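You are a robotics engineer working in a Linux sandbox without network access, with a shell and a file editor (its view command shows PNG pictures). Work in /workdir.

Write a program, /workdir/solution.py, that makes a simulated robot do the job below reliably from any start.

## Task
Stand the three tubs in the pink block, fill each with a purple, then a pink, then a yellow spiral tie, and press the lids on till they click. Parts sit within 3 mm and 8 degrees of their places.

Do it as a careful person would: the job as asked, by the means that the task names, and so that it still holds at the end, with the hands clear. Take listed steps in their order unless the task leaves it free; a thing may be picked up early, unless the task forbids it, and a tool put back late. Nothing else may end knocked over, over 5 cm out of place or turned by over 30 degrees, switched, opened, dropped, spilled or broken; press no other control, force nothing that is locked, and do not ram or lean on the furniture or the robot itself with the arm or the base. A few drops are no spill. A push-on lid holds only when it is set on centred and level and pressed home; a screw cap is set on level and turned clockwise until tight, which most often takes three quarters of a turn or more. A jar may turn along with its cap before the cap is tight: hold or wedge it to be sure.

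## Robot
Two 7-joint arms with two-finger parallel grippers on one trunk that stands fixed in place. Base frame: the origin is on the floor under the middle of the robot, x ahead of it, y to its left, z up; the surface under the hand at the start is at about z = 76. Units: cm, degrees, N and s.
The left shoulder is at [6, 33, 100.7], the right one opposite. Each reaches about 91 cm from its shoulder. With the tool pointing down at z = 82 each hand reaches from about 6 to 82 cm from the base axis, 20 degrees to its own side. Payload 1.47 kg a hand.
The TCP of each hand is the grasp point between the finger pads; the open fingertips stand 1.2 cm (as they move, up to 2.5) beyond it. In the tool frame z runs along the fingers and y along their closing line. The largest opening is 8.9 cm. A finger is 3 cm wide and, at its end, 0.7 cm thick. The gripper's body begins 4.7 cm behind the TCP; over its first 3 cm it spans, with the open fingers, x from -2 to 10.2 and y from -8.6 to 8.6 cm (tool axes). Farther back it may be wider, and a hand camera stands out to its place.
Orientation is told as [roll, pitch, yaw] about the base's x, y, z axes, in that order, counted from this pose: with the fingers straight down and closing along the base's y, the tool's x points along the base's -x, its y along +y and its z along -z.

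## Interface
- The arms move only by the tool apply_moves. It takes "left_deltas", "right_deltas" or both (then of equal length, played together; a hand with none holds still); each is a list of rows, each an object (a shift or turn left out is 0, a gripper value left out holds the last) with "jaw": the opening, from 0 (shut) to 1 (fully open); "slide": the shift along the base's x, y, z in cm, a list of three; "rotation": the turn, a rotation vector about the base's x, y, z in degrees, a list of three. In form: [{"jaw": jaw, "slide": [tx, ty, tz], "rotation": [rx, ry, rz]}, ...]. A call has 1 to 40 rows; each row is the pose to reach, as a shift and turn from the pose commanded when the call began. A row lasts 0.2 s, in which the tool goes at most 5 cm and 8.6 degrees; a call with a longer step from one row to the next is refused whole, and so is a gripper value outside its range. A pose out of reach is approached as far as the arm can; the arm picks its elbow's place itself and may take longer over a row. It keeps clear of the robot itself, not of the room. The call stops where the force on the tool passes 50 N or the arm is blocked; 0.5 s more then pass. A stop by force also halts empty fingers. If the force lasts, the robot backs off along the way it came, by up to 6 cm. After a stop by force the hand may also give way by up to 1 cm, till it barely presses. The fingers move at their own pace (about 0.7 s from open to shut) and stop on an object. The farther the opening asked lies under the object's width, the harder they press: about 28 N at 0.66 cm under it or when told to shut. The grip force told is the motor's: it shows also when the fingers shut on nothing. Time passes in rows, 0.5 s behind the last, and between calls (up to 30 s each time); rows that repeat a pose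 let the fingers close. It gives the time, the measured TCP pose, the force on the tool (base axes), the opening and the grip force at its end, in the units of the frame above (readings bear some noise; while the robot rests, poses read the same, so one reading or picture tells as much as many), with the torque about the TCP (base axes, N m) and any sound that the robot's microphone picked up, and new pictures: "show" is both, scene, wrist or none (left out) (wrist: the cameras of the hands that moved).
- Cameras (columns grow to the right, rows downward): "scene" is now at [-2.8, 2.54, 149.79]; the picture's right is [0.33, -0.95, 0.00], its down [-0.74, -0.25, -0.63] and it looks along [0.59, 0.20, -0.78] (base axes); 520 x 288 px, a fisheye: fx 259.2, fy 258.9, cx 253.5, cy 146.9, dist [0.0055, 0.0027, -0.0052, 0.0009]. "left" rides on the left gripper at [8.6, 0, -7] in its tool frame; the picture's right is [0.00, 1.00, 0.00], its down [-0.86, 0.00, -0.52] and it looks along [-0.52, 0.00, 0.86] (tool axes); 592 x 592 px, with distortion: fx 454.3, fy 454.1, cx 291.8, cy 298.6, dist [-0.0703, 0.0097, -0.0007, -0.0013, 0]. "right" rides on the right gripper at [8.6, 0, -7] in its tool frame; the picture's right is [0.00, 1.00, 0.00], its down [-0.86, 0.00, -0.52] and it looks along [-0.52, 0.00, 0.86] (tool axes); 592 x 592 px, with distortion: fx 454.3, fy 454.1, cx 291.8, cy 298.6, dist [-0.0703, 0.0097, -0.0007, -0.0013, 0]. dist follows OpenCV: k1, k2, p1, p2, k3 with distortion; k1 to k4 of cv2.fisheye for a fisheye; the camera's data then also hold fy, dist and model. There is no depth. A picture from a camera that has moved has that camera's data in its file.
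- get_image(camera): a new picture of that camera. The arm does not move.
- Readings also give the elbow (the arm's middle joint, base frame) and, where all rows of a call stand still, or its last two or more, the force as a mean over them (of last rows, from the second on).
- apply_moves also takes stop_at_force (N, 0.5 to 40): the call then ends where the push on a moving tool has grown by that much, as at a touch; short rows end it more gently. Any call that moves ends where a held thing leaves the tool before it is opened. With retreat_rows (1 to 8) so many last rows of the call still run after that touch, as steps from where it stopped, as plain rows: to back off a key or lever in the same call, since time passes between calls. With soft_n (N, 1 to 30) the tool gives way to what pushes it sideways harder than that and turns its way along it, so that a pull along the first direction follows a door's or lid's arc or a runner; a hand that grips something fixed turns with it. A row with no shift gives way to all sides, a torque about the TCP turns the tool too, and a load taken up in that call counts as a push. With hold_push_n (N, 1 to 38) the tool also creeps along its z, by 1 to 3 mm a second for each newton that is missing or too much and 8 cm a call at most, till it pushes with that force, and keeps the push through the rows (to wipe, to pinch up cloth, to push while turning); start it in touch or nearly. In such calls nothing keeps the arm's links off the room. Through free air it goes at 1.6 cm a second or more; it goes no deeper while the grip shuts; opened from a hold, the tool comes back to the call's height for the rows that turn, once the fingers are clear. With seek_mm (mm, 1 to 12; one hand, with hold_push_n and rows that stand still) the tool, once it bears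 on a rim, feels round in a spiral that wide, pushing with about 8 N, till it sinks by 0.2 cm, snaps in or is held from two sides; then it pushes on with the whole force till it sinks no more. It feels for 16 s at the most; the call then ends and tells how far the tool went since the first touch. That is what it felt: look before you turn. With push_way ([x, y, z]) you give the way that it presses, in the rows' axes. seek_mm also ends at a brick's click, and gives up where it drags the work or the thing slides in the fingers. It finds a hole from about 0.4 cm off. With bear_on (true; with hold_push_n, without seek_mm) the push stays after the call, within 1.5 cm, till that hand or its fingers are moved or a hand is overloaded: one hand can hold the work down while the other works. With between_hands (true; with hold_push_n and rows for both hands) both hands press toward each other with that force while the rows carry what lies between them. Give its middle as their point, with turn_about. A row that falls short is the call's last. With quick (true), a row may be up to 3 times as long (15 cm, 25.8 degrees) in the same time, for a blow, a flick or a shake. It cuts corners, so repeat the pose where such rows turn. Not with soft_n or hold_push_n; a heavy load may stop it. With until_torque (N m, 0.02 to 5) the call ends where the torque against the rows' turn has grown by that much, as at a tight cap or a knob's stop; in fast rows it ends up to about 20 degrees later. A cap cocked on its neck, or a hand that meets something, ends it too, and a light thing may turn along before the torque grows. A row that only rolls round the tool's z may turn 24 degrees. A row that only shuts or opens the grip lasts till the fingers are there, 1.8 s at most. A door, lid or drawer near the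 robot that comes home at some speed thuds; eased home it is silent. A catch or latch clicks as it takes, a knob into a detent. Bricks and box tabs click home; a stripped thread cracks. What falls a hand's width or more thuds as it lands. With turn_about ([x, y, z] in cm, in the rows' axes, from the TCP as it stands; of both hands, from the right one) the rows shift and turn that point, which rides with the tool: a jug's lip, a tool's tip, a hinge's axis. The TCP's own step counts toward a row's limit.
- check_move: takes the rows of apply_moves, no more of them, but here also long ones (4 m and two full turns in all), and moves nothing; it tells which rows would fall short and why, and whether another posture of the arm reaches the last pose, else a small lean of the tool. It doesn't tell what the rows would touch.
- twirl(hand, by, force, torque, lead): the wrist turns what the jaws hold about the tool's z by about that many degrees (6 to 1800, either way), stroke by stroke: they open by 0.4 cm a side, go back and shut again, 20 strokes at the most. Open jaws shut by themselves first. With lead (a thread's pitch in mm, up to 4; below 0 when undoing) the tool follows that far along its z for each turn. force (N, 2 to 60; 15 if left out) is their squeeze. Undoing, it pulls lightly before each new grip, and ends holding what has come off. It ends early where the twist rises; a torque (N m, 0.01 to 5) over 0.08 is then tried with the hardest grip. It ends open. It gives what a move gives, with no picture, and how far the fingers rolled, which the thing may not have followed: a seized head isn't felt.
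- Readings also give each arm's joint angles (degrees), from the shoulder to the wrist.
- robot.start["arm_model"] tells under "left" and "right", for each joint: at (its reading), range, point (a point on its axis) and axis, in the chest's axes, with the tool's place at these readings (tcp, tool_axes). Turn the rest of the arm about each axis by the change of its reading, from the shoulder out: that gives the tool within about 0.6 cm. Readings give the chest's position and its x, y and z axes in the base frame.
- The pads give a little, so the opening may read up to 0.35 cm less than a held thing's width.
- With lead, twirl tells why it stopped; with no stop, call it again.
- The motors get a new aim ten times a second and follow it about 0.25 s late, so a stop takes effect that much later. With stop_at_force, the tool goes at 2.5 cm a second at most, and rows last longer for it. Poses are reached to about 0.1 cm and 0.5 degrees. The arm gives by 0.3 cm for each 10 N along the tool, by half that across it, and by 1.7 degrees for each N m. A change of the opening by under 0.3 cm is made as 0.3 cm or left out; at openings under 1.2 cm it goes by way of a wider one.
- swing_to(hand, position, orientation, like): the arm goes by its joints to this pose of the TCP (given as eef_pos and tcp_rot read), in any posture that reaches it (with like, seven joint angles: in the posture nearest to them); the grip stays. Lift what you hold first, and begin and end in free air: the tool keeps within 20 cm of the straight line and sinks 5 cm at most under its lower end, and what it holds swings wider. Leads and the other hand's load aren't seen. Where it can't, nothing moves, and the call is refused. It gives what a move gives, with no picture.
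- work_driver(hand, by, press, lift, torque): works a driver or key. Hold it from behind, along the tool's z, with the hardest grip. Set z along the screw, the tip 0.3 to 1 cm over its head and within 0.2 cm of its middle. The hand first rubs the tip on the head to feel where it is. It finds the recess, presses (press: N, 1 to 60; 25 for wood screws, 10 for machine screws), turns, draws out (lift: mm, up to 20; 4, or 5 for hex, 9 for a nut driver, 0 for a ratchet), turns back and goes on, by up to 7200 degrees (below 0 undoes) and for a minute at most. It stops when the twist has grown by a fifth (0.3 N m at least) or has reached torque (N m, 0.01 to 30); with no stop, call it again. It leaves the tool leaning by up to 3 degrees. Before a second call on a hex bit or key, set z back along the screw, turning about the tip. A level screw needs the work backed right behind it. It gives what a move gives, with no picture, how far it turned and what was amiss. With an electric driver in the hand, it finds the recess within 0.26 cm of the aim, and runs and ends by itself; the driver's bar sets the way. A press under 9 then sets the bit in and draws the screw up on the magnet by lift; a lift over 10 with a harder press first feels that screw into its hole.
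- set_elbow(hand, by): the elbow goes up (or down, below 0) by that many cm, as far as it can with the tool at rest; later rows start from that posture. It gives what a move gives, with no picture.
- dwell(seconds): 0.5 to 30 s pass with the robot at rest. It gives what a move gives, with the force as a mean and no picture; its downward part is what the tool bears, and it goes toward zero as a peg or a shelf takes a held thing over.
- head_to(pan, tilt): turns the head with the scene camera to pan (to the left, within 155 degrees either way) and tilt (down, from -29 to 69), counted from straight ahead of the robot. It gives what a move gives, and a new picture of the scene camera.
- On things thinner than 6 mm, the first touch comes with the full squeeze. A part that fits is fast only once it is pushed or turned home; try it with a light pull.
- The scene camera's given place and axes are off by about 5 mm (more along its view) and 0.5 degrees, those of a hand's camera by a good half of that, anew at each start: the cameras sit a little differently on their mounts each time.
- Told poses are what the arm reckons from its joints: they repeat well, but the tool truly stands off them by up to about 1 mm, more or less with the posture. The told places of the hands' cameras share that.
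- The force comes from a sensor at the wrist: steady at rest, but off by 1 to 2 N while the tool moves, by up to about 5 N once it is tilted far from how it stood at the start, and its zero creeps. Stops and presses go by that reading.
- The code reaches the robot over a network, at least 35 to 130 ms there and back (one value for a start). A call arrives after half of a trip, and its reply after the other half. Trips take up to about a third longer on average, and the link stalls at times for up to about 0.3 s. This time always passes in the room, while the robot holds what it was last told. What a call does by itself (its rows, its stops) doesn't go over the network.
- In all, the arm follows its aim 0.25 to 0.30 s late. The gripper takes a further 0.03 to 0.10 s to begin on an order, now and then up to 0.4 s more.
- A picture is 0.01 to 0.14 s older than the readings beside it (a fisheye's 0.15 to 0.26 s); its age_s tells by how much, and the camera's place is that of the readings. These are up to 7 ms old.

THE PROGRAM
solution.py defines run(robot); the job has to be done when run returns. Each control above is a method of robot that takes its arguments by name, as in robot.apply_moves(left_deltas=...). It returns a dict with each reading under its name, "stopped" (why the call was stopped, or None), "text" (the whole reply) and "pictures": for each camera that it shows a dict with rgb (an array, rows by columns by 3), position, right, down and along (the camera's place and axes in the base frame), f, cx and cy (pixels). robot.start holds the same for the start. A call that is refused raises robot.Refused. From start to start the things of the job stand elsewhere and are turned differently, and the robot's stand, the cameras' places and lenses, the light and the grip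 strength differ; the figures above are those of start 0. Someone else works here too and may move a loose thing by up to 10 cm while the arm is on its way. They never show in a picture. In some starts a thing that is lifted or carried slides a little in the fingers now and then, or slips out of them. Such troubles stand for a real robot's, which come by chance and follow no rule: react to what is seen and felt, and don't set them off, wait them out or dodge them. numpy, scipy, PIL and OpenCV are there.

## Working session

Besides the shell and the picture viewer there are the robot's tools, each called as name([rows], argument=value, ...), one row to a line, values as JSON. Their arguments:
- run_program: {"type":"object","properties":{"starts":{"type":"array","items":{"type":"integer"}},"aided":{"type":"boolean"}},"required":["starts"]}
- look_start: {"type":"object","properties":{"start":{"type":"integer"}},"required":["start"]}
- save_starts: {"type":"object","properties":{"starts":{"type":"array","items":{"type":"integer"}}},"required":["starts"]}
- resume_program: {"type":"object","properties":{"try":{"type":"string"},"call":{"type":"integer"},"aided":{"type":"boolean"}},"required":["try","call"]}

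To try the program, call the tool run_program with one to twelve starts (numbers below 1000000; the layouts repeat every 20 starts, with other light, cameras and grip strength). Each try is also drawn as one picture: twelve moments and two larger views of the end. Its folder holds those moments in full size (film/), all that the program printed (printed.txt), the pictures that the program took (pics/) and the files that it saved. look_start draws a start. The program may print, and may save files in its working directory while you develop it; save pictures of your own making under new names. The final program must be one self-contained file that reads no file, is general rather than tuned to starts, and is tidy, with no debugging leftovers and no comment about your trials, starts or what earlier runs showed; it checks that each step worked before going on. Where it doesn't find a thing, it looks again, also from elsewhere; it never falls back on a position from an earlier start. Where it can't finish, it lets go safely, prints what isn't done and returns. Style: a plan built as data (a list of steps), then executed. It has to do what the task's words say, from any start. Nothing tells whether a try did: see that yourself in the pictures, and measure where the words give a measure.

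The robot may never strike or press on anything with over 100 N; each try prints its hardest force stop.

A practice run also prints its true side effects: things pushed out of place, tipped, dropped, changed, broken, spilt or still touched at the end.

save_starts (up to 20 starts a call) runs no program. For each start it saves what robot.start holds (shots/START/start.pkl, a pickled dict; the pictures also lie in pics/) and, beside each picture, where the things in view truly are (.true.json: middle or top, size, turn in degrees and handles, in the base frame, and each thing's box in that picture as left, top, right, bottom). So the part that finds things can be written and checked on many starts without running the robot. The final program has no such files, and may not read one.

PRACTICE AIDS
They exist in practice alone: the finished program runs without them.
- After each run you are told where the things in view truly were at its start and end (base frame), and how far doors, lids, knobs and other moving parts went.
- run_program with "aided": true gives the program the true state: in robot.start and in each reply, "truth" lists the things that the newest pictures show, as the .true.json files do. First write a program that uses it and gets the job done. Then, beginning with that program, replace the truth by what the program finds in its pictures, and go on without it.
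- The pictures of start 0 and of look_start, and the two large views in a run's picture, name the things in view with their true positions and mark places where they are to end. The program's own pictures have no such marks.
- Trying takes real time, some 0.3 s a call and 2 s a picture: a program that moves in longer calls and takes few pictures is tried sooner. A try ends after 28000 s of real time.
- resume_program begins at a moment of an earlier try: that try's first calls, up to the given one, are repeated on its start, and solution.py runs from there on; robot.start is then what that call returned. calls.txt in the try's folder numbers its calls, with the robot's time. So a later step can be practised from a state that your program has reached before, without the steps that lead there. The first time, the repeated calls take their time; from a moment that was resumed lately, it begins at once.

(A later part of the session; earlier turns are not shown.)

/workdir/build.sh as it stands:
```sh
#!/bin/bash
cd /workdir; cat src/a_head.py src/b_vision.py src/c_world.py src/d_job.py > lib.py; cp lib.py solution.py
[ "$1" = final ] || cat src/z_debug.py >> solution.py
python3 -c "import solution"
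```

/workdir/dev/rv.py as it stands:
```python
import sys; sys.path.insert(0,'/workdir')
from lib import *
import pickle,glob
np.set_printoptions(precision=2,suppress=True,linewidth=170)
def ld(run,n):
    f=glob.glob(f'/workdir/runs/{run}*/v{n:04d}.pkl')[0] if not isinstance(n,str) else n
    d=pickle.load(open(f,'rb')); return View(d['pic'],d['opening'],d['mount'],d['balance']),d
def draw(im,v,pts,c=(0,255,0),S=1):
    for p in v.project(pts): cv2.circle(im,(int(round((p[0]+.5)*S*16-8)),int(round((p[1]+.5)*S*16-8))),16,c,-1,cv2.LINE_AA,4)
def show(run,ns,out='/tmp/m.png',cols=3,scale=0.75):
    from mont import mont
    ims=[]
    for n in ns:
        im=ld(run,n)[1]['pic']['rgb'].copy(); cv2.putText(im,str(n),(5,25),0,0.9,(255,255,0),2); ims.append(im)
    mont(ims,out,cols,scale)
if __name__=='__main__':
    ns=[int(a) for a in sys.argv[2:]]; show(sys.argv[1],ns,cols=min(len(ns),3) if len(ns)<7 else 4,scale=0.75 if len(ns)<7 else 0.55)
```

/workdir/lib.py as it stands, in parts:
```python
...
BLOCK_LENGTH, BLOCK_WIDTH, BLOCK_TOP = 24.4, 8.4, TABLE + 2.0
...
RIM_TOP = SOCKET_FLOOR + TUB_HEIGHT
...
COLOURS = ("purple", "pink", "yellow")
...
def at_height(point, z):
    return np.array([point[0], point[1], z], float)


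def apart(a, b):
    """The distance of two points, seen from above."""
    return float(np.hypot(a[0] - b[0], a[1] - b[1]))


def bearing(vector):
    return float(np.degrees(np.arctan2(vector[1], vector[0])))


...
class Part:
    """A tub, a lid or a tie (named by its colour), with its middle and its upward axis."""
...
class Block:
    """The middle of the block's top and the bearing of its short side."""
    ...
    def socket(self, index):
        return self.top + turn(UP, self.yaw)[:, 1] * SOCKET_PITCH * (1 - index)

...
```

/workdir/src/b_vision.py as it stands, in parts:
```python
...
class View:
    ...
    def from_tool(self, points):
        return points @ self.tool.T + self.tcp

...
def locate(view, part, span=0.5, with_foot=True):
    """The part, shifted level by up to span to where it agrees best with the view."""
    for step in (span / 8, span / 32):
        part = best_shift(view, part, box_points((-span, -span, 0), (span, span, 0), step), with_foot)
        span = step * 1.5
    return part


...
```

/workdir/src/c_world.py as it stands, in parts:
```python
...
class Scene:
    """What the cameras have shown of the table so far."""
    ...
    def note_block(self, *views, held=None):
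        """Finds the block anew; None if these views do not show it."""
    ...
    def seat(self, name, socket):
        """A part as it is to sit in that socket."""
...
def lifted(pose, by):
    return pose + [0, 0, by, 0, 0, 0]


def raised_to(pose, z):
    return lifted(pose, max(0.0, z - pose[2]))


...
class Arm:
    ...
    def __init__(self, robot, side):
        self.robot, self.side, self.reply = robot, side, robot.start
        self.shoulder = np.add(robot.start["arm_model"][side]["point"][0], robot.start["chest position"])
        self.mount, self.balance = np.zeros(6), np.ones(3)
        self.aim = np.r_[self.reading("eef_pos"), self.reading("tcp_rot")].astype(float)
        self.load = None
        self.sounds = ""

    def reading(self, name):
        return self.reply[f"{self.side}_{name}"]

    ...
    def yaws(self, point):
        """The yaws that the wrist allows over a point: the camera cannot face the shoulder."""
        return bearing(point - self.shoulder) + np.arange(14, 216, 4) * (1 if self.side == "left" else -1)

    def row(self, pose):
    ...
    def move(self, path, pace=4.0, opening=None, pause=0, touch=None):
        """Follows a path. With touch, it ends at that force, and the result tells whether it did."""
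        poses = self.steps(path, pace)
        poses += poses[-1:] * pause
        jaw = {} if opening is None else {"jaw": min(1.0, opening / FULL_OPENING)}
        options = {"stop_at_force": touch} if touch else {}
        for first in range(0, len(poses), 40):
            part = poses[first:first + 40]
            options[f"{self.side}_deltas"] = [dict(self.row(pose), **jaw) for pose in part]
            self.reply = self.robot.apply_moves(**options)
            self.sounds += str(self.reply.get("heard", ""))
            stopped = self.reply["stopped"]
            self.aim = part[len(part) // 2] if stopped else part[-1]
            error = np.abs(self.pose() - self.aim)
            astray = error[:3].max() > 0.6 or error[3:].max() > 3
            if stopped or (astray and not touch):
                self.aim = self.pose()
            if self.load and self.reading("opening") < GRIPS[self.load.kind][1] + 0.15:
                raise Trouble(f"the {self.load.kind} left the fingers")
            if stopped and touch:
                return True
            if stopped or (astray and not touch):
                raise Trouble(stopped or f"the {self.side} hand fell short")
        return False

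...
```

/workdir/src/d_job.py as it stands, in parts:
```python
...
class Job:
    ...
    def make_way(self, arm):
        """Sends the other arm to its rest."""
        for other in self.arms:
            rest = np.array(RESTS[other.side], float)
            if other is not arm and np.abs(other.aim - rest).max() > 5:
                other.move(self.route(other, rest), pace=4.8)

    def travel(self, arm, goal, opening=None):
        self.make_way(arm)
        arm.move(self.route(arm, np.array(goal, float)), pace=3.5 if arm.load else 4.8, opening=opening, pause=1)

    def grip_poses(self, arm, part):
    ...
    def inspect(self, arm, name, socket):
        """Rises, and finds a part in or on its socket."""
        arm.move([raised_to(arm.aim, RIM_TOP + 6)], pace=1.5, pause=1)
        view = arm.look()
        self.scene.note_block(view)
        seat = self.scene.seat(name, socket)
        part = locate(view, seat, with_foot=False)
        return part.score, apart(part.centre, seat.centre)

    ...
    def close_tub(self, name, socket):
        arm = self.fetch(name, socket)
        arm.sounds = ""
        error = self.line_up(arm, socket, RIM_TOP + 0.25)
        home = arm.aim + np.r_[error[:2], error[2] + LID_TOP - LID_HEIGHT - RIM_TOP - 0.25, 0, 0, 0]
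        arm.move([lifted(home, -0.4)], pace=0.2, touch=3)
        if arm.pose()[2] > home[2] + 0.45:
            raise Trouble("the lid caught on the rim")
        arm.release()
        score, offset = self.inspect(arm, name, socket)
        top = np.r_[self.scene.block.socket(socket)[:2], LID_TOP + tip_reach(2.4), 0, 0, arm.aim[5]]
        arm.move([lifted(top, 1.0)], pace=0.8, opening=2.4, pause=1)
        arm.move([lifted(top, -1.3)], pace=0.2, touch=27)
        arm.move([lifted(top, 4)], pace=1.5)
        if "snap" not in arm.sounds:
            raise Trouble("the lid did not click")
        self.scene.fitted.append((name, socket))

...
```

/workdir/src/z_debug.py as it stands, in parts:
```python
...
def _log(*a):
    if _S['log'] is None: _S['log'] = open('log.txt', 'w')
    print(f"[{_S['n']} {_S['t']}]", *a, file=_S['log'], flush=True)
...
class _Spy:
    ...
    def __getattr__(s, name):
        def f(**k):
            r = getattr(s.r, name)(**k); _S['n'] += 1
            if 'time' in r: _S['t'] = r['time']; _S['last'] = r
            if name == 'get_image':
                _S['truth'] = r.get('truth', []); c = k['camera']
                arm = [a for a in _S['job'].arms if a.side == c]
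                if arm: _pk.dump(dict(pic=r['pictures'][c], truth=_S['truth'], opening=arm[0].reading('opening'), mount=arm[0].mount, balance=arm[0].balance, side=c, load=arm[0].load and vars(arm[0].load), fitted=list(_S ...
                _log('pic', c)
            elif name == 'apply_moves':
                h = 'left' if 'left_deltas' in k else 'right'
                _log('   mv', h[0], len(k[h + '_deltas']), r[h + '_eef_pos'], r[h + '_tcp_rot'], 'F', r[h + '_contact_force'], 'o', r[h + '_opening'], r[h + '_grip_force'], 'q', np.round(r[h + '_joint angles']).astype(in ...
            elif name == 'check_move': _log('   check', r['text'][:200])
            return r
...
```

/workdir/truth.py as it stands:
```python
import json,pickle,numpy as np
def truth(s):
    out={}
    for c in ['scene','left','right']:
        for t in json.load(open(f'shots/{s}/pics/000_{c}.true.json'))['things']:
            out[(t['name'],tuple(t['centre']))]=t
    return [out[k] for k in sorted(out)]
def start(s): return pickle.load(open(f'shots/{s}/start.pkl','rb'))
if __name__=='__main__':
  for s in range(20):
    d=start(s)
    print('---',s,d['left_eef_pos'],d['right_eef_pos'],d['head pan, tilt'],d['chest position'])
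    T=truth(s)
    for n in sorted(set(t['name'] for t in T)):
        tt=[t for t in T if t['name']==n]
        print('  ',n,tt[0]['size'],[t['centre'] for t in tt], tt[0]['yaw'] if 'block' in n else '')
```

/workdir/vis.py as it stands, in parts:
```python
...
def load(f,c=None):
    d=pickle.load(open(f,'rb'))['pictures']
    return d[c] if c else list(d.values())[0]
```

```bash
cd /workdir && python3 - <<'E'
from truth import start
s=start(0)
for h in ('left','right'):
    m=s['arm_model'][h]
    for k,v in m.items(): print(h,k,v)
print([k for k in s['arm_model']])
E
grep "mv l" runs/010_start4/log.txt | awk 'NR%3==0' | sed 's/F \[[^]]*\]//' | cut -c1-125 | head -24
```

```text
left at [68.64, -34.96, -37.83, 118.97, -20.61, 89.95, -143.78]
left range [[-175.0, 175.0], [-116.0, 118.0], [-175.0, 175.0], [-3.0, 181.0], [-175.0, 175.0], [-95.0, 178.0], [-175.0, 175.0]]
left point [[6.0, 33.0, 0.0], [6.0, 33.0, 0.0], [-0.11, 48.64, 24.01], [4.12, 46.64, 26.39], [33.38, 28.62, 33.61], [33.38, 28.62, 33.61], [39.52, 24.13, 23.91]]
left axis [[0.0, 0.0, -1.0], [0.9313, 0.3642, 0.0], [0.2087, -0.5336, -0.8196], [0.5525, 0.7558, -0.3515], [-0.8071, 0.5904, 0.001], [0.5904, 0.8071, 0.0006], [-0.0003, -0.0005, 1.0]]
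left slides [False, False, False, False, False, False, False]
left tcp [39.52, 24.14, 8.93]
left tool_axes [[-1.0, -0.0006, -0.0003], [-0.0006, 1.0, 0.0005], [0.0003, 0.0005, -1.0]]
right at [43.37, -13.48, -5.06, 108.68, -1.18, 84.76, -141.36]
right range [[-175.0, 175.0], [-116.0, 118.0], [-175.0, 175.0], [-3.0, 181.0], [-175.0, 175.0], [-95.0, 178.0], [-175.0, 175.0]]
right point [[6.0, -33.0, 0.0], [6.0, -33.0, 0.0], [1.04, -37.69, 28.49], [5.05, -34.53, 29.71], [32.37, -12.95, 34.29], [32.37, -12.95, 34.29], [38.31, -8.22, 24.59]]
right axis [[0.0, 0.0, 1.0], [-0.6867, 0.7269, 0.0], [-0.1694, -0.16, 0.9725], [-0.6218, 0.7829, 0.0205], [0.7786, 0.6208, -0.0915], [-0.6234, 0.7819, 0.0001], [-0.0002, 0.0, -1.0]]
right slides [False, False, False, False, False, False, False]
right tcp [38.31, -8.22, 9.61]
right tool_axes [[-1.0, 0.0014, 0.0002], [0.0014, 1.0, 0.0], [-0.0002, 0.0, -1.0]]
['left', 'right']
[9 12.2]    mv l 5 [55.02, 41.96, 107.98] [0.2, 0.0, 25.0]  o 8.87 0.0 q [ 100  -37  -82   91  -37   94 -138]  
[16 27.1]    mv l 6 [34.17, 14.16, 88.03] [0.1, -0.1, 0.0]  o 5.89 0.1 q [  98  -38  -62  148  -40   59 -115]  
[21 32.1]    mv l 3 [34.3, 14.25, 93.95] [-0.1, -0.2, 0.0]  o 8.87 0.0 q [  95  -42  -53  143  -35   70 -116]  
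[28 38.5]    mv l 7 [30.14, 6.75, 80.13] [0.0, -0.3, -1.9]  o 5.89 0.0 q [ 126  -14  -81  151  -27   34 -115]  
[31 43.9]    mv l 11 [54.7, 11.74, 83.59] [0.0, 0.0, -1.4]  o 4.68 11.6 q [ 152  -37 -121  110  -38   56 -132]  
[36 51.3]    mv l 2 [54.78, 11.88, 80.73] [0.0, 0.0, -1.4]  o 5.72 0.0 q [ 153  -40 -123  111  -42   53 -130]  
[42 57.2]    mv l 4 [42.87, 15.91, 82.89] [0.0, -0.1, -3.3]  o 6.05 0.1 q [ 120  -17  -95  140  -26   41 -139]  
[46 62.0]    mv l 2 [42.89, 15.95, 81.5] [0.0, -0.2, -3.2]  o 4.68 10.2 q [ 125  -18 -102  140  -29   39 -137]  
[51 70.2]    mv l 9 [54.94, 19.74, 80.74] [0.0, -0.2, 22.7]  o 4.68 11.1 q [ 145  -32 -127  118  -36   47 -118] stopped in ro
[56 75.7]    mv l 6 [35.65, 23.44, 88.09] [0.0, 0.0, 0.1]  o 5.99 0.0 q [  70  -38  -51  154  -34   57 -135]  
[62 80.6]    mv l 4 [45.23, 25.26, 88.01] [-0.1, 0.3, 2.6]  o 5.89 0.1 q [  86  -21  -73  138  -26   52 -146]  
[67 86.4]    mv l 2 [45.38, 25.28, 80.03] [0.0, 0.1, 2.6]  o 4.64 11.3 q [ 117  -17 -108  142  -28   37 -145]  
[71 91.7]    mv l 5 [55.11, 27.44, 82.28] [0.1, 0.1, 23.3]  o 4.64 11.2 q [ 134  -28 -125  120  -31   48 -128]  
[76 98.5]    mv l 2 [55.21, 27.48, 80.63] [0.1, 0.1, 23.3]  o 5.69 0.0 q [ 135  -30 -126  120  -34   46 -126]  
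[82 105.5]    mv l 4 [38.8, -10.55, 81.7] [-0.4, 0.3, 0.9]  o 4.61 0.2 q [ 175  -55 -108  106  -58   66  -91]  
[86 110.3]    mv l 2 [38.86, -10.54, 80.43] [-0.4, 0.3, 0.9]  o 3.73 12.0 q [ 174  -60 -106  106  -63   68  -89]  
[90 117.0]    mv l 4 [54.64, 11.99, 82.94] [0.0, -0.1, -1.5]  o 3.64 11.0 q [ 141  -60 -100  108  -64   73 -119]  
[95 121.9]    mv l 4 [54.73, 11.94, 86.23] [-0.1, -0.1, -1.5]  o 4.39 0.1 q [ 140  -58  -96  107  -61   76 -120]  
[102 130.8]    mv l 7 [48.12, 42.58, 78.93] [-0.2, 0.2, 110.6]  o 4.68 0.1 q [  92  -44 -103  132  -58   53  -42]  
[105 138.0]    mv l 18 [46.77, 19.84, 83.77] [-0.2, 0.0, -1.1]  o 3.73 12.8 q [ 116  -57  -89  131  -63   70 -119]  
[110 143.3]    mv l 2 [54.9, 19.66, 82.91] [-0.1, 0.0, -1.1]  o 4.36 0.1 q [ 128  -59  -98  114  -64   71 -126]  
[118 149.7]    mv l 4 [51.87, 48.34, 81.69] [-0.4, 0.0, 36.6]  o 4.64 0.1 q [  91  -59  -98  120  -65   69 -120]  
[122 154.8]    mv l 2 [51.9, 48.29, 80.47] [-0.4, -0.1, 36.5]  o 3.73 13.4 q [  92  -59  -99  120  -66   68 -119]  
[126 161.3]    mv l 4 [55.03, 27.55, 82.98] [-0.5, 0.0, 7.6]  o 3.73 13.6 q [ 117  -58  -97  117  -63   70 -126]  
```

```bash
cd /workdir && python3 - <<'E'
p='src/c_world.py'; s=open(p).read()
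s=s.replace('''        self.mount, self.balance = np.zeros(6), np.ones(3)
''','''        self.sign = 1 if side == "left" else -1
        self.mount, self.balance = np.zeros(6), np.ones(3)
''')
s=s.replace('''np.arange(14, 216, 4) * (1 if self.side == "left" else -1)
''','''np.arange(14, 216, 4) * self.sign

    def straighten(self):
        """Puts the elbow back over the line from shoulder to hand if it has wandered off."""
        joints = self.reading("joint angles")
        if max(abs(joints[2]), abs(joints[4])) > 22:
            out = bearing(self.aim[:3] - self.shoulder)
            like = [-self.sign * out, 10, 0, joints[3], 0, 170 - joints[3], self.sign * (self.aim[5] - out) - 180]
            self.reply = self.robot.swing_to(hand=self.side, position=self.aim[:3].tolist(),
                                             orientation=self.aim[3:].tolist(), like=list(map(float, like)))
''')
s=s.replace('''            if stopped and touch:
''','''            if stopped and not self.load and "held thing" in stopped:
                return self.move(poses[-1:], pace, opening, pause, touch)
            if stopped and touch:
''')
open(p,'w').write(s)
p='src/d_job.py'; s=open(p).read()
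s=s.replace('''        self.make_way(arm)
        for pose in self.grip_poses''','''        self.make_way(arm)
        arm.straighten()
        for pose in self.grip_poses''')
s=s.replace("arm.move([lifted(top, -1.3)], pace=0.2, touch=27)","arm.move([lifted(top, -2.2)], pace=0.2, touch=30)")
s=s.replace("raised_to(arm.aim, RIM_TOP + 6)","raised_to(arm.aim, RIM_TOP + 7)")
open(p,'w').write(s)
p='src/z_debug.py'; s=open(p).read()
s=s.replace('''            elif name == 'apply_moves':
                h = 'left' if 'left_deltas' in k else 'right'
                _log('   mv', h[0], len(k[h + '_deltas']),''','''            elif name in ('apply_moves', 'swing_to'):
                h = k.get('hand') or ('left' if 'left_deltas' in k else 'right')
                _log('   mv', h[0], len(k.get(h + '_deltas', [])),''')
open(p,'w').write(s)
E
./build.sh
```

```text
(no output)
```

run_program(starts=[3,5,6,8,9,10,11,13], aided=true)

```text
start 3: the program ran to its end; ended at 412 s after 307 calls; force stops 0; side effects: none; picture: runs/011_start3/film.png
truly, at the start (base frame, cm): counter display block middle [52.6, 17.2, 77.0], turned -90.0 degrees; tie tub middle [40.9, 23.6, 77.8], turned -121.0 degrees; spiral hair tie middle [40.5, 43.1, 76.9], turned 73.0 degrees; spiral hair tie middle [51.7, -13.7, 76.9], turned 108.0 degrees; spiral hair tie middle [42.9, 53.9, 76.9], turned 107.0 degrees; tie tub middle [38.5, 13.7, 77.8], turned -149.0 degrees; spiral hair tie middle [41.9, -18.9, 76.9], turned 131.0 degrees; spiral hair tie middle [34.6, 46.5, 76.9], turned 130.0 degrees; spiral hair tie middle [52.9, -20.5, 76.9], turned 165.0 degrees; tie tub middle [38.5, 0.1, 77.8], turned -143.0 degrees; spiral hair tie middle [45.6, 47.6, 76.9],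 turned 153.0 degrees; spiral hair tie middle [46.8, -23.6, 76.9], turned -172.0 degrees; spiral hair tie middle [45.0, -12.8, 76.9], turned -155.0 degrees; tub lid middle [31.9, 27.3, 76.6], turned 108.0 degrees; tub lid middle [27.9, 15.4, 76.6], turned 163.0 degrees; tub lid middle [27.9, 3.8, 76.6], turned 63.0 degrees
truly, at the end (base frame, cm): counter display block middle [52.6, 17.2, 77.0], turned -90.0 degrees; tie tub middle [52.8, 24.9, 78.4], turned -95.0 degrees; tie tub middle [52.7, 17.1, 78.4], turned -126.0 degrees; tie tub middle [52.7, 9.3, 78.4], turned -136.0 degrees; tub lid middle [52.7, 9.3, 80.0], turned 133.0 degrees; tub lid middle [52.8, 24.9, 80.0], turned -156.0 degrees; tub lid middle [52.7, 17.1, 80.0], turned 101.0 degrees; first spiral tie basin middle [39.9, 48.9, 79.0], turned -107.0 degrees; spiral hair tie middle [36.1, 53.2, 76.9], turned 73.0 degrees

start 5: the program ran to its end; ended at 408 s after 299 calls; force stops 0; side effects: none; picture: runs/011_start5/film.png
truly, at the start (base frame, cm): counter display block middle [50.9, 15.1, 77.0], turned -91.0 degrees; tie tub middle [40.8, 29.3, 77.8], turned -92.0 degrees; spiral hair tie middle [45.8, -12.4, 76.9], turned 104.0 degrees; spiral hair tie middle [35.9, 53.6, 76.9], turned 135.0 degrees; tie tub middle [38.0, 18.3, 77.8], turned -44.0 degrees; spiral hair tie middle [35.7, -16.8, 76.9], turned 127.0 degrees; spiral hair tie middle [46.5, -19.1, 76.9], turned 161.0 degrees; tie tub middle [36.5, 7.5, 77.8], turned -36.0 degrees; spiral hair tie middle [40.2, -21.9, 76.9], turned -176.0 degrees; spiral hair tie middle [39.1, -10.9, 76.9], turned -159.0 degrees; tub lid middle [25.4, 27.3, 76.6], turned -66.0 degrees; tub lid middle [29.3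, 18.3, 76.6], turned 2.0 degrees; tub lid middle [27.0, 4.4, 76.6], turned 112.0 degrees; second spiral tie basin middle [41.5, -16.2, 79.0], turned -93.0 degrees; leaflet middle [68.0, 19.7, 89.3], turned -92.0 degrees; first spiral tie basin middle [35.7, 47.8, 79.0], turned -79.0 degrees
truly, at the end (base frame, cm): counter display block middle [51.0, 15.0, 77.0], turned -92.0 degrees; tie tub middle [51.2, 22.7, 78.4], turned -126.0 degrees; tie tub middle [51.0, 15.0, 78.4], turned -21.0 degrees; tie tub middle [50.8, 7.2, 78.4], turned -35.0 degrees; tub lid middle [51.2, 22.7, 80.0], turned -26.0 degrees; tub lid middle [50.8, 7.2, 80.1], turned 32.0 degrees; tub lid middle [51.0, 14.9, 80.1], turned 152.0 degrees; first spiral tie basin middle [35.7, 47.8, 79.0], turned -79.0 degrees; spiral hair tie middle [30.2, 49.8, 76.9], turned 101.0 degrees

start 6: the program ran to its end; ended at 433 s after 305 calls; force stops 0; side effects: none; picture: runs/011_start6/film.png
truly, at the start (base frame, cm): counter display block middle [57.9, 11.9, 77.0], turned -91.0 degrees; tie tub middle [48.8, 12.2, 77.8], turned -101.0 degrees; spiral hair tie middle [54.2, 41.4, 76.9], turned 95.0 degrees; spiral hair tie middle [45.9, -17.1, 76.9], turned 103.0 degrees; spiral hair tie middle [52.4, 52.3, 76.9], turned 129.0 degrees; tie tub middle [60.1, -7.6, 77.8], turned 11.0 degrees; spiral hair tie middle [35.7, -21.3, 76.9], turned 126.0 degrees; spiral hair tie middle [47.5, 42.4, 76.9], turned 152.0 degrees; spiral hair tie middle [46.4, -23.9, 76.9], turned 160.0 degrees; tie tub middle [43.1, -1.4, 77.8], turned -57.0 degrees; spiral hair tie middle [57.2, 47.5, 76.9], turned 175.0 degrees; spiral hair tie middle [40.1, -26.5, 76.9], turned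 -177.0 degrees; spiral hair tie middle [39.3, -15.5, 76.9], turned -160.0 degrees; tub lid middle [34.1, 23.6, 76.6], turned -29.0 degrees; tub lid middle [46.9, 21.6, 76.6], turned 89.0 degrees; tub lid middle [37.3, 10.6, 76.6], turned 155.0 degrees
truly, at the end (base frame, cm): counter display block middle [58.0, 11.9, 77.0], turned -91.0 degrees; tie tub middle [58.2, 19.6, 78.4], turned -80.0 degrees; tie tub middle [57.9, 4.0, 78.4], turned -59.0 degrees; spiral hair tie middle [58.0, 4.1, 77.5], turned 119.0 degrees; tie tub middle [58.0, 11.9, 78.4], turned -68.0 degrees; tub lid middle [58.0, 11.9, 80.0], turned 15.0 degrees; tub lid middle [57.9, 4.0, 80.0], turned 119.0 degrees; tub lid middle [58.2, 19.6, 80.0], turned -164.0 degrees; spiral hair tie middle [46.3, 49.1, 76.9], turned 95.0 degrees; first spiral tie basin middle [51.5, 46.5, 79.0], turned -85.0 degrees
tub 2 it is no longer where it was seen

start 8: the program ran to its end; ended at 404 s after 302 calls; force stops 0; side effects: none; picture: runs/011_start8/film.png
truly, at the start (base frame, cm): counter display block middle [52.9, 15.1, 77.0], turned 81.0 degrees; tie tub middle [33.3, 18.7, 77.8], turned -70.0 degrees; spiral hair tie middle [46.9, 43.5, 76.9], turned 103.0 degrees; spiral hair tie middle [39.6, -11.8, 76.9], turned 106.0 degrees; spiral hair tie middle [43.4, 54.0, 76.9], turned 137.0 degrees; tie tub middle [41.9, 27.2, 77.8], turned 132.0 degrees; spiral hair tie middle [29.7, -16.7, 76.9], turned 129.0 degrees; spiral hair tie middle [40.1, 43.5, 76.9], turned 160.0 degrees; spiral hair tie middle [40.6, -18.6, 76.9], turned 163.0 degrees; tie tub middle [41.0, 12.1, 77.8], turned -106.0 degrees; spiral hair tie middle [34.5, -21.6, 76.9], turned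 -174.0 degrees; spiral hair tie middle [32.9, -10.7, 76.9], turned -157.0 degrees; tub lid middle [26.8, 28.3, 76.6], turned 114.0 degrees; tub lid middle [29.2, 1.8, 76.6], turned -112.0 degrees; tub lid middle [53.9, -7.3, 76.6], turned -104.0 degrees; second spiral tie basin middle [35.4, -15.9, 79.0], turned -91.0 degrees
truly, at the end (base frame, cm): counter display block middle [52.9, 15.1, 77.0], turned 81.0 degrees; tie tub middle [53.0, 15.0, 78.4], turned -47.0 degrees; tie tub middle [54.1, 22.7, 78.4], turned 141.0 degrees; spiral hair tie middle [51.8, 7.7, 77.5], turned 56.0 degrees; tie tub middle [51.7, 7.5, 78.4], turned -112.0 degrees; spiral hair tie middle [54.1, 22.7, 77.5], turned 146.0 degrees; tub lid middle [54.1, 22.7, 80.0], turned 142.0 degrees; tub lid middle [53.0, 15.0, 80.0], turned -51.0 degrees; tub lid middle [51.7, 7.5, 80.0], turned -119.0 degrees; spiral hair tie middle [37.9, 50.0, 76.9], turned 103.0 degrees; first spiral tie basin middle [43.4, 48.2, 79.0], turned -77.0 degrees
tub 0 it is no longer where it was seen
purple 2 it is no longer where it was seen

start 9: the program ran to its end; ended at 421 s after 317 calls; force stops 0; side effects: none; picture: runs/011_start9/film.png
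truly, at the start (base frame, cm): counter display block middle [48.8, 13.4, 77.0], turned -90.0 degrees; tie tub middle [36.8, 25.3, 77.8], turned -178.0 degrees; spiral hair tie middle [38.6, 43.2, 76.9], turned 59.0 degrees; spiral hair tie middle [39.9, -9.6, 76.9], turned 106.0 degrees; spiral hair tie middle [43.5, 53.1, 76.9], turned 93.0 degrees; tie tub middle [39.1, 16.3, 77.8], turned -78.0 degrees; spiral hair tie middle [30.0, -14.5, 76.9], turned 129.0 degrees; spiral hair tie middle [33.7, 47.9, 76.9], turned 116.0 degrees; spiral hair tie middle [40.9, -16.4, 76.9], turned 163.0 degrees; tie tub middle [53.4, -5.5, 77.8], turned -102.0 degrees; spiral hair tie middle [44.6, 46.4, 76.9], turned 139.0 degrees; spiral hair tie middle [34.8, -19.4, 76.9], turned -174.0 degrees; spiral hair tie middle [33.2, -8.5, 76.9], turned -157.0 degrees; tub lid middle [27.1, 24.9, 76.6], turned -1.0 degrees; tub lid middle [29.4, 17.0, 76.6], turned -90.0 degrees; tub lid middle [34.6, 4.2, 76.6], turned -106.0 degrees
truly, at the end (base frame, cm): counter display block middle [48.9, 13.5, 77.0], turned -89.0 degrees; tie tub middle [48.8, 21.3, 78.4], turned -157.0 degrees; tie tub middle [48.9, 13.4, 78.4], turned -54.0 degrees; tub lid middle [48.9, 13.4, 80.0], turned 40.0 degrees; tub lid middle [48.8, 21.3, 80.0], turned -53.0 degrees; tub lid middle [49.0, 5.5, 80.0], turned -133.0 degrees; first spiral tie basin middle [39.4, 48.9, 79.0], turned -121.0 degrees; spiral hair tie middle [36.7, 54.0, 76.9], turned 59.0 degrees
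tub 0 the tub caught on the socket
tub 0 it is no longer where it was seen

start 10: the program ran to its end; ended at 364 s after 282 calls; force stops 0; side effects: none; picture: runs/011_start10/film.png
truly, at the start (base frame, cm): counter display block middle [59.4, 21.5, 77.0], turned -106.0 degrees; tie tub middle [41.9, 16.1, 77.8], turned -122.0 degrees; spiral hair tie middle [43.7, 48.1, 76.9], turned 99.0 degrees; spiral hair tie middle [43.8, -4.7, 76.9], turned 105.0 degrees; tie tub middle [63.4, 41.3, 77.8], turned 23.0 degrees; spiral hair tie middle [33.8, -9.3, 76.9], turned 128.0 degrees; spiral hair tie middle [36.9, 48.5, 76.9], turned 156.0 degrees; spiral hair tie middle [44.6, -11.5, 76.9], turned 162.0 degrees; tie tub middle [61.5, 1.6, 77.8], turned 108.0 degrees; spiral hair tie middle [38.4, -14.3, 76.9], turned -175.0 degrees; spiral hair tie middle [37.1, -3.4, 76.9], turned -158.0 degrees; tub lid middle [33.7, 28.7, 76.6], turned 115.0 degrees; tub lid middle [46.1, 33.4, 76.6], turned -60.0 degrees; tub lid middle [32.6, 9.0, 76.6], turned 149.0 degrees; second spiral tie basin middle [39.5, -8.6, 79.0], turned -92.0 degrees; first spiral tie basin middle [40.6, 53.0, 79.0], turned -81.0 degrees
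truly, at the end (base frame, cm): counter display block middle [59.5, 21.5, 77.0], turned -106.0 degrees; tie tub middle [59.6, 21.5, 78.4], turned -105.0 degrees; tie tub middle [61.7, 29.0, 78.4], turned 10.0 degrees; tub lid middle [59.6, 21.5, 80.1], turned 135.0 degrees; tub lid middle [61.7, 29.0, 80.0], turned -49.0 degrees; tub lid middle [57.4, 14.0, 80.0], turned -172.0 degrees; first spiral tie basin middle [40.6, 53.0, 79.0], turned -81.0 degrees; spiral hair tie middle [35.3, 55.1, 76.9], turned 99.0 degrees
pink 2 it is no longer where it was seen

start 11: the program ran to its end; ended at 397 s after 300 calls; force stops 0; side effects: none; picture: runs/011_start11/film.png
truly, at the start (base frame, cm): counter display block middle [53.1, 12.4, 77.0], turned -93.0 degrees; tie tub middle [37.9, 19.2, 77.8], turned -178.0 degrees; spiral hair tie middle [39.3, -14.1, 76.9], turned 110.0 degrees; spiral hair tie middle [36.9, 49.1, 76.9], turned 129.0 degrees; tie tub middle [55.0, 35.3, 77.8], turned 134.0 degrees; spiral hair tie middle [29.7, -19.5, 76.9], turned 133.0 degrees; spiral hair tie middle [32.1, 39.1, 76.9], turned 152.0 degrees; spiral hair tie middle [40.7, -20.7, 76.9], turned 167.0 degrees; tie tub middle [42.3, -0.8, 77.8], turned 21.0 degrees; spiral hair tie middle [41.8, 44.4, 76.9], turned 175.0 degrees; spiral hair tie middle [34.7, -24.1, 76.9], turned -170.0 degrees; spiral hair tie middle [32.5, -13.3, 76.9], turned -153.0 degrees; tub lid middle [26.5, 22.3, 76.6], turned 141.0 degrees; tub lid middle [25.4, 13.4, 76.6], turned 104.0 degrees; tub lid middle [33.7, 2.6, 76.6], turned 105.0 degrees; second spiral tie basin middle [35.4, -18.3, 79.0], turned -87.0 degrees
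truly, at the end (base frame, cm): counter display block middle [53.1, 12.3, 77.0], turned -93.0 degrees; tie tub middle [53.2, 12.3, 78.4], turned -158.0 degrees; tie tub middle [53.7, 20.1, 78.4], turned 137.0 degrees; tie tub middle [52.8, 4.4, 78.4], turned -3.0 degrees; tub lid middle [53.7, 20.1, 80.0], turned -178.0 degrees; tub lid middle [53.2, 12.3, 80.0], turned 145.0 degrees; tub lid middle [52.8, 4.4, 80.0], turned 129.0 degrees; first spiral tie basin middle [36.1, 43.3, 79.0], turned -85.0 degrees; spiral hair tie middle [30.9, 45.9, 76.9], turned 95.0 degrees

start 13: the program ran to its end; ended at 397 s after 305 calls; force stops 0; side effects: none; picture: runs/011_start13/film.png
truly, at the start (base frame, cm): counter display block middle [53.4, 18.9, 77.0], turned -73.0 degrees; tie tub middle [36.0, 25.2, 77.8], turned -90.0 degrees; spiral hair tie middle [46.1, 43.5, 76.9], turned 90.0 degrees; spiral hair tie middle [41.3, -11.2, 76.9], turned 106.0 degrees; spiral hair tie middle [45.3, 54.5, 76.9], turned 124.0 degrees; tie tub middle [38.4, 16.1, 77.8], turned -89.0 degrees; spiral hair tie middle [31.4, -16.1, 76.9], turned 129.0 degrees; spiral hair tie middle [42.3, -17.9, 76.9], turned 163.0 degrees; tie tub middle [55.3, -4.1, 77.8], turned 27.0 degrees; spiral hair tie middle [36.2, -21.0, 76.9], turned -174.0 degrees; spiral hair tie middle [34.6, -10.0, 76.9], turned -157.0 degrees; tub lid middle [25.8, 30.2, 76.6], turned -130.0 degrees; tub lid middle [29.2, 15.6, 76.6], turned 103.0 degrees; tub lid middle [29.9, 7.2, 76.6], turned 87.0 degrees; second spiral tie basin middle [37.2, -15.2, 79.0], turned -91.0 degrees; leaflet middle [75.8, 12.2, 89.3], turned -84.0 degrees
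truly, at the end (base frame, cm): counter display block middle [53.4, 18.9, 77.0], turned -73.0 degrees; tie tub middle [53.5, 18.8, 78.4], turned -63.0 degrees; tie tub middle [51.2, 26.2, 78.4], turned -65.0 degrees; tie tub middle [55.8, 11.4, 78.4], turned 28.0 degrees; tub lid middle [51.2, 26.2, 80.0], turned -91.0 degrees; tub lid middle [55.8, 11.4, 80.0], turned 41.0 degrees; tub lid middle [53.5, 18.8, 80.0], turned 126.0 degrees; first spiral tie basin middle [43.9, 48.8, 79.0], turned -90.0 degrees; spiral hair tie middle [39.0, 51.9, 76.9], turned 90.0 degrees
pink 1 it is no longer where it was seen
```

```bash
cd /workdir; for d in runs/011*; do echo -n "$d "; tail -1 $d/log.txt; done
```

```text
runs/011_start10 [282 364.3] wall 641 cpu 45
runs/011_start11 [300 397.3] wall 704 cpu 52
runs/011_start13 [305 397.2] wall 745 cpu 55
runs/011_start3 [307 411.6] wall 711 cpu 54
runs/011_start5 [299 407.8] wall 734 cpu 52
runs/011_start6 [305 432.8] wall 732 cpu 54
runs/011_start8 [302 403.9] wall 737 cpu 47
runs/011_start9 [317 421.4] wall 761 cpu 48
```

```bash
cd /workdir && cat > dev/slides.py <<'E'
import sys; sys.path.insert(0,'/workdir/dev')
from rv import *
TN = {'tub': 'tie tub', 'lid': 'tub lid', 'tie': 'spiral hair tie'}
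def held_truth(v,d):
    L=Part(**d['load']); c=v.from_tool(L.centre)
    T=[t for t in d['truth'] if t['name']==TN[L.kind]]
    if not T: return L,None
    t=min(T,key=lambda t:np.linalg.norm(t['centre']-c)); return L,t
if __name__=='__main__':
  for r in sorted(glob.glob(f'/workdir/runs/{sys.argv[1]}*')):
    for f in sorted(glob.glob(r+'/v*.pkl')):
        v,d=ld('',f)
        if not d['load']: continue
        L,t=held_truth(v,d)
        if t is None: print(f,'none'); continue
        loc=(t['centre']-v.tcp)@v.tool
        nom={'tub':2.26,'lid':1.83,'tie':2.08}[L.kind]
        if abs(loc[0])>0.25 or abs(loc[2]-nom)>0.15 or t['tilt']>1: print(f[14:],L.name,loc-[0,0,nom],t['tilt'],d['opening'])
E
python3 dev/slides.py 01; grep -B14 -A12 "tub caught\|back_off" runs/011_start9/log.txt | grep -v "pic\|note_block" | cut -c1-165 | head -24
```

```text
010_start4/v0032.pkl tub [ 0.25 -0.03  0.13] 0 4.68
010_start4/v0034.pkl tub [0.27 0.02 0.13] 0 4.68
010_start4/v0048.pkl tub [0.25 0.06 0.05] 1 4.68
010_start7/v0091.pkl purple [-0.07  0.02 -0.22] 1 3.72
010_start7/v0281.pkl lid [ 0.02 -0.   -0.18] 1 5.4
010_start7/v0283.pkl lid [ 0.01 -0.05 -0.34] 0 5.36
011_start10/v0215.pkl yellow [-0.28 -0.07  0.02] 0 3.72
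011_start10/v0251.pkl lid [-0.08 -0.07 -0.23] 0 5.44
011_start10/v0253.pkl lid [-0.06 -0.11 -0.22] 0 5.44
011_start10/v0270.pkl lid [-0.01 -0.14 -0.18] 0 5.4
011_start10/v0272.pkl lid [-0.14 -0.08 -0.18] 0 5.4
011_start10/v0274.pkl lid [-0.03 -0.12 -0.16] 0 5.4
011_start11/v0236.pkl lid [-0.1   0.06  0.28] 1 5.37
011_start11/v0238.pkl lid [-0.15  0.01  0.23] 1 5.37
011_start11/v0271.pkl lid [-0.    0.04 -0.18] 1 5.44
011_start11/v0273.pkl lid [ 0.01  0.01 -0.17] 1 5.44
011_start11/v0290.pkl lid [ 0.    0.03 -0.22] 0 5.47
011_start11/v0292.pkl lid [ 0.    0.02 -0.24] 0 5.47
011_start3/v0297.pkl lid [ 0.04  0.06 -0.18] 0 5.47
011_start3/v0299.pkl lid [ 0.03  0.08 -0.16] 0 5.47
011_start6/v0069.pkl tub [0.12 0.13 0.57] 1 4.55
011_start6/v0071.pkl tub [0.14 0.09 0.57] 1 4.55
011_start6/v0073.pkl tub [0.09 0.04 0.55] 1 4.55
011_start6/v0143.pkl pink [-0.01 -0.    0.16] 1 3.56
011_start6/v0175.pkl pink [0.16 0.12 0.29] 0 3.56
011_start6/v0177.pkl pink [0.08 0.03 0.25] 0 3.56
011_start6/v0262.pkl lid [-0.02  0.08 -0.18] 0 5.36
011_start6/v0297.pkl lid [-0.18  0.11 -0.16] 0 5.41
011_start9/v0307.pkl lid [-0.06  0.03 -0.15] 0 5.47
011_start9/v0309.pkl lid [-0.   -0.05 -0.15] 0 5.47
[58 85.3]    mv l 7 [36.87, 25.37, 80.04] [0.0, -0.2, 0.3] F [-0.2, 0.0, 0.3] o 5.76 0.0 q [  18  -10   -5  160   -2   30 -164]  
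[59 86.5]    mv l 2 [36.88, 25.37, 80.06] [0.0, -0.2, 0.3] F [-0.1, 0.1, 0.1] o 4.61 11.2 q [  18  -10   -5  160   -2   30 -164]  
[60 87.5]    mv l 2 [36.88, 25.38, 81.6] [0.0, -0.2, 0.3] F [-0.1, 0.1, 0.0] o 4.61 10.2 q [  18  -13   -5  159   -2   34 -164]  
[60 87.5] >> line_up ( left 0 78.25)
[61 89.2]    mv l 5 [48.83, 21.35, 83.59] [0.0, -0.3, 22.8] F [-0.3, 0.2, 0.1] o 4.61 11.2 q [  18    6   -3  133    0   40 -142]  
[62 89.2] locate_held -> <tub [48.84 21.33 81.37] s0.69 t1.0 err[0.14 0.13 0.07] ttilt 0>
[63 91.9]    mv l 5 [48.81, 21.35, 82.33] [0.0, -0.3, 22.7] F [-0.2, 0.1, 0.1] o 4.61 11.1 q [  18    8   -3  134    0   38 -142]  
[64 91.9] locate_held -> <tub [48.81 21.32 80.12] s0.73 t0.8 err[0.11 0.12 0.12] ttilt 0>
[64 91.9] line_up -> [ 0.04  0.   -0.  ]
[65 94.9]    mv l 9 [48.84, 21.37, 81.18] [0.0, -0.3, 22.7] F [-0.2, 0.0, 0.4] o 4.57 10.6 q [  18   10   -3  134    0   36 -142] stopped in row 7 (left hand): the f
[65 94.9] >> back_off ()
[66 96.3]    mv l 4 [48.86, 21.37, 85.98] [0.1, -0.1, 22.8] F [-0.1, 0.0, -0.2] o 4.57 10.8 q [  18    4   -3  132    0   45 -142]  
[66 96.3] >> set_down ( left)
[67 98.5]    mv l 6 [38.17, 12.89, 81.59] [-0.1, 0.2, 1.9] F [-0.1, -0.1, 0.0] o 4.57 10.8 q [  26   -1    6  147    1   35 -147]  
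[68 100.3]    mv l 7 [38.18, 12.9, 80.6] [-0.1, 0.1, 2.1] F [0.1, -0.2, 0.5] o 4.57 10.4 q [  26    0    6  147    0   33 -146] stopped in row 6 (left hand): the for
[69 101.1]    mv l 1 [38.16, 12.93, 80.65] [-0.1, 0.2, 2.1] F [-0.2, -0.1, 0.1] o 4.57 10.5 q [  26    0    6  147    0   33 -146]  
[70 102.5]    mv l 2 [38.17, 12.93, 80.65] [-0.1, 0.2, 2.1] F [-0.1, 0.1, 0.1] o 5.76 0.0 q [  26    0    6  147    0   33 -146]  
[71 103.7]    mv l 3 [38.11, 13.03, 85.02] [-0.2, 0.1, 2.1] F [-0.5, -0.1, -0.1] o 5.72 0.0 q [  26   -7    6  145    1   41 -147]  
[72 105.1]    mv l 4 [38.13, 13.06, 94.01] [0.1, 0.1, 2.1] F [-0.3, 0.1, -0.4] o 8.89 0.1 q [  26  -16    6  138    2   58 -148]  
[73 105.1] >> fetch ( tub 0)
[73 105.1] choose -> <tub [27.59 25.1  77.8 ] s0.39 t0.0 err[-10.41  12.3    0.  ] ttilt 0>
[74 105.1]    check every row is in reach
[75 107.5]    mv l 5 [27.57, 25.13, 88.02] [0.1, 0.1, 2.1] F [0.0, -0.2, 0.0] o 5.87 0.1 q [  22  -46   -2  169   -2   58 -156]  
[76 107.5] !! find_again it is no longer where it was seen
```

```bash
cd /workdir && cat > dev/tieoff.py <<'E'
import sys; sys.path.insert(0,'/workdir/dev')
from slides import *
rows=[]
for r in sorted(glob.glob(f'/workdir/runs/{sys.argv[1]}*')):
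    F=sorted(glob.glob(r+'/v*.pkl')); D=[pickle.load(open(f,'rb')) for f in F]
    for i in range(len(F)-1):
        if D[i]['load'] and not D[i+1]['load'] and D[i]['load']['name'] in COLOURS:
            v,d=ld('',F[i]); L,t=held_truth(v,d)
            T=D[i+1]['truth']; z=77.46+0.92*COLOURS.index(L.name)
            try:
                tub=min([x for x in T if x['name']=='tie tub'],key=lambda x:apart(x['centre'],t['centre']))
                tie=min([x for x in T if x['name']==TN['tie']],key=lambda x:np.linalg.norm(x['centre']-at_height(t['centre'],z)))
                b=[x for x in T if 'block' in x['name']][0]
            except Exception: continue
            B=Block(np.array(b['centre']),b['yaw']+90); so=min([B.socket(k) for k in range(3)],key=lambda s:apart(s,tub['centre']))
            tb=np.array(tub['centre'])
            rows.append((F[i+1][14:],L.name,((t['centre']-tb)@v.tool)[:2],((tie['centre']-tb)@v.tool)[:2],apart(tie['centre'],so),tie['tilt'],t['centre'][2]-.46-80.2,tie['centre'][2]-z))
for c in COLOURS:
    R=[x for x in rows if x[1]==c]; a=np.array([x[2] for x in R]); b=np.array([x[3] for x in R])
    print(c,len(R),'before',a.mean(0),a.std(0),'after',b.mean(0),b.std(0),'change',(b-a).mean(0),(b-a).std(0),'gap',np.percentile([x[6] for x in R],[0,50,100]))
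for x in rows:
    if np.hypot(*x[3])>0.21 or x[5]>2 or x[4]>.24: print(*x[:4],np.round(x[4:],2))
E
python3 dev/tieoff.py 011; grep -h -A0 "inspect" runs/011*/log.txt | awk '{print $5,$6}' | tr -d '()' | awk '{k=(NR-1)%15; k=int(k/3); a[k]=a[k]" "$1"/"$2} END{for(i=0;i<5;i++) print a[i]}'
```

```text
purple 24 before [-0.02  0.04] [0.08 0.05] after [-0.02  0.03] [0.09 0.05] change [ 0.   -0.01] [0.03 0.03] gap [-0.06  0.14  0.24]
pink 24 before [-0.04  0.02] [0.09 0.08] after [-0.04  0.  ] [0.07 0.08] change [-0.   -0.02] [0.05 0.07] gap [-0.16  0.04  0.24]
yellow 24 before [0.04 0.02] [0.07 0.06] after [0.02 0.03] [0.07 0.07] change [-0.01  0.01] [0.03 0.07] gap [0.04 0.14 0.24]
011_start11/v0096.pkl purple [-0.19  0.1 ] [-0.2   0.11] [0.1  0.   0.04 0.04]
011_start13/v0193.pkl yellow [0.1  0.03] [0.03 0.22] [0.18 0.   0.04 0.  ]
011_start8/v0111.pkl purple [-0.19  0.12] [-0.18  0.12] [0.1  0.   0.14 0.04]
011_start9/v0160.pkl pink [0.09 0.  ] [0.1 0.1] [0.24 0.   0.14 0.02]
 0.49/0.06 / 0.49/0.02 / 0.32/0.13 / 0.51/0.03 / 0.62/0.05 / 0.34/0.09 / 0.67/0.07 / 0.72/0.02 / 0.34/0.06 / 0.50/0.09 / 0.59/0.08 / 0.33/0.08 / 0.40/0.03 / 0.46/0.02 / 0.34/0.09 / 0.67/0.09 / 0.70/0.05 / 0.38/0.20 / 0.42/0.00 / 0.44/0.11 / 0.35/0.03 / 0.60/0.04 / 0.71/0.05 / 0.34/0.09 /
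 / 0.52/0.05 / 0.61/0.03 / 0.61/0.03 / 0.58/0.06 / 0.61/0.02 / 0.64/0.15 / 0.72/0.06 / 0.60/0.13 / 0.62/0.02 / 0.62/0.03 / 0.61/0.04 / 0.64/0.00 / 0.46/0.00 / 0.62/0.07 / 0.63/0.05 / 0.71/0.05 / 0.60/0.02 / 0.61/0.04 / 0.58/0.03 / 0.62/0.08 / 0.64/0.09 / 0.71/0.03 / 0.64/0.09 / 0.63/0.03
 0.41/0.00 / 0.38/0.19 / 0.57/0.05 / 0.36/0.11 / 0.37/0.17 / 0.62/0.14 / 0.39/0.11 / 0.35/0.08 / 0.60/0.06 / 0.41/0.10 / 0.39/0.11 / 0.63/0.06 / 0.34/0.02 / 0.31/0.06 / 0.62/0.10 / 0.38/0.03 / 0.39/0.13 / 0.64/0.05 / 0.40/0.06 / 0.38/0.14 / 0.62/0.05 / 0.43/0.07 / 0.41/0.09 / 0.60/0.02 /
 / 0.36/0.08 / 0.86/0.03 / 0.84/0.08 / 0.36/0.08 / 0.82/0.05 / 0.81/0.17 / 0.36/0.13 / 0.89/0.02 / 0.81/0.03 / 0.38/0.09 / 0.84/0.03 / 0.80/0.03 / 0.35/0.03 / 0.82/0.04 / 0.83/0.06 / 0.41/0.06 / 0.86/0.07 / 0.84/0.16 / 0.38/0.02 / 0.85/0.03 / 0.78/0.10 / 0.39/0.09 / 0.88/0.08 / 0.84/0.03
 0.36/0.05 / 0.35/0.06 / 0.70/0.05 / 0.28/0.06 / 0.36/0.08 / 0.60/0.08 / 0.33/0.05 / 0.34/0.04 / 0.61/0.05 / 0.31/0.12 / 0.35/0.13 / 0.58/0.04 / 0.33/0.18 / 0.33/0.07 / 0.62/0.06 / 0.30/0.11 / 0.36/0.17 / 0.61/0.07 / 0.32/0.03 / 0.34/0.10 / 0.78/0.05 / 0.34/0.16 / 0.35/0.08 / 0.52/0.14
```

```bash
cd /workdir && cat > dev/insp.py <<'E'
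import sys; sys.path.insert(0,'/workdir/dev')
from slides import *
ORDER=('tub',)+COLOURS+('lid',)
def true_block(d):
    b=[x for x in d['truth'] if 'block' in x['name']]
    return Block(at_height(b[0]['centre'],BLOCK_TOP),(b[0]['yaw']+180)%180-90) if b else None
def inspections(pat):
  for r in sorted(glob.glob(f'/workdir/runs/{pat}*')):
    F=sorted(glob.glob(r+'/v*.pkl')); prev=None
    for f in F:
        d=pickle.load(open(f,'rb'))
        if prev and prev['load'] and not d['load']:
            v,d=ld('',f); B=true_block(d)
            if B:
                k=min(range(3),key=lambda k:apart(B.socket(k),v.tcp))
                if apart(B.socket(k),v.tcp)<6:
                    sc=Scene(); sc.block=B; sc.fitted=d['fitted']; sc.note_block(v)
                    yield f[14:],v,d,sc,prev['load']['name'],k
        prev=d
if __name__=='__main__':
    P={n:[] for n in ORDER};N={n:[] for n in ORDER}
    for f,v,d,sc,name,k in inspections(sys.argv[1]):
        p=locate(v,sc.seat(name,k),with_foot=False); P[name].append((p.score,apart(p.centre,sc.seat(name,k).centre)))
        if name!='lid':
            n=ORDER[ORDER.index(name)+1]; p=locate(v,sc.seat(n,k),with_foot=False); N[n].append((p.score,apart(p.centre,sc.seat(name,k).centre)))
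        if name=='tub' and k>0:
            p=locate(v,sc.seat('tub',k-1),with_foot=False); N['tub'].append((p.score,apart(p.centre,sc.seat(name,k-1).centre)))
    for n in ORDER: print(n,'pos',np.percentile(P[n],[0,10,50,100],axis=0).T.ravel(),'neg',np.percentile(N[n],[0,50,90,100],axis=0).T.ravel())
E
time python3 dev/insp.py 01
```

```text
tub pos [0.4  0.46 0.59 0.72 0.   0.02 0.05 0.11] neg [-0.01  0.05  0.09  0.12  0.07  0.5   0.74  0.8 ]
purple pos [0.31 0.35 0.38 0.43 0.   0.03 0.09 0.19] neg [0.   0.   0.   0.   0.84 0.84 0.84 0.84]
pink pos [0.28 0.31 0.34 0.38 0.03 0.05 0.08 0.2 ] neg [0.03 0.08 0.1  0.11 0.6  0.73 0.82 0.84]
yellow pos [0.57 0.6  0.62 0.64 0.   0.02 0.05 0.15] neg [0.   0.   0.   0.   0.84 0.84 0.84 0.84]
lid pos [0.52 0.61 0.81 0.89 0.   0.02 0.07 0.19] neg [0.24 0.3  0.35 0.37 0.48 0.59 0.7  0.77]
real	0m49.494s
user	0m48.776s
sys	0m1.167s
```

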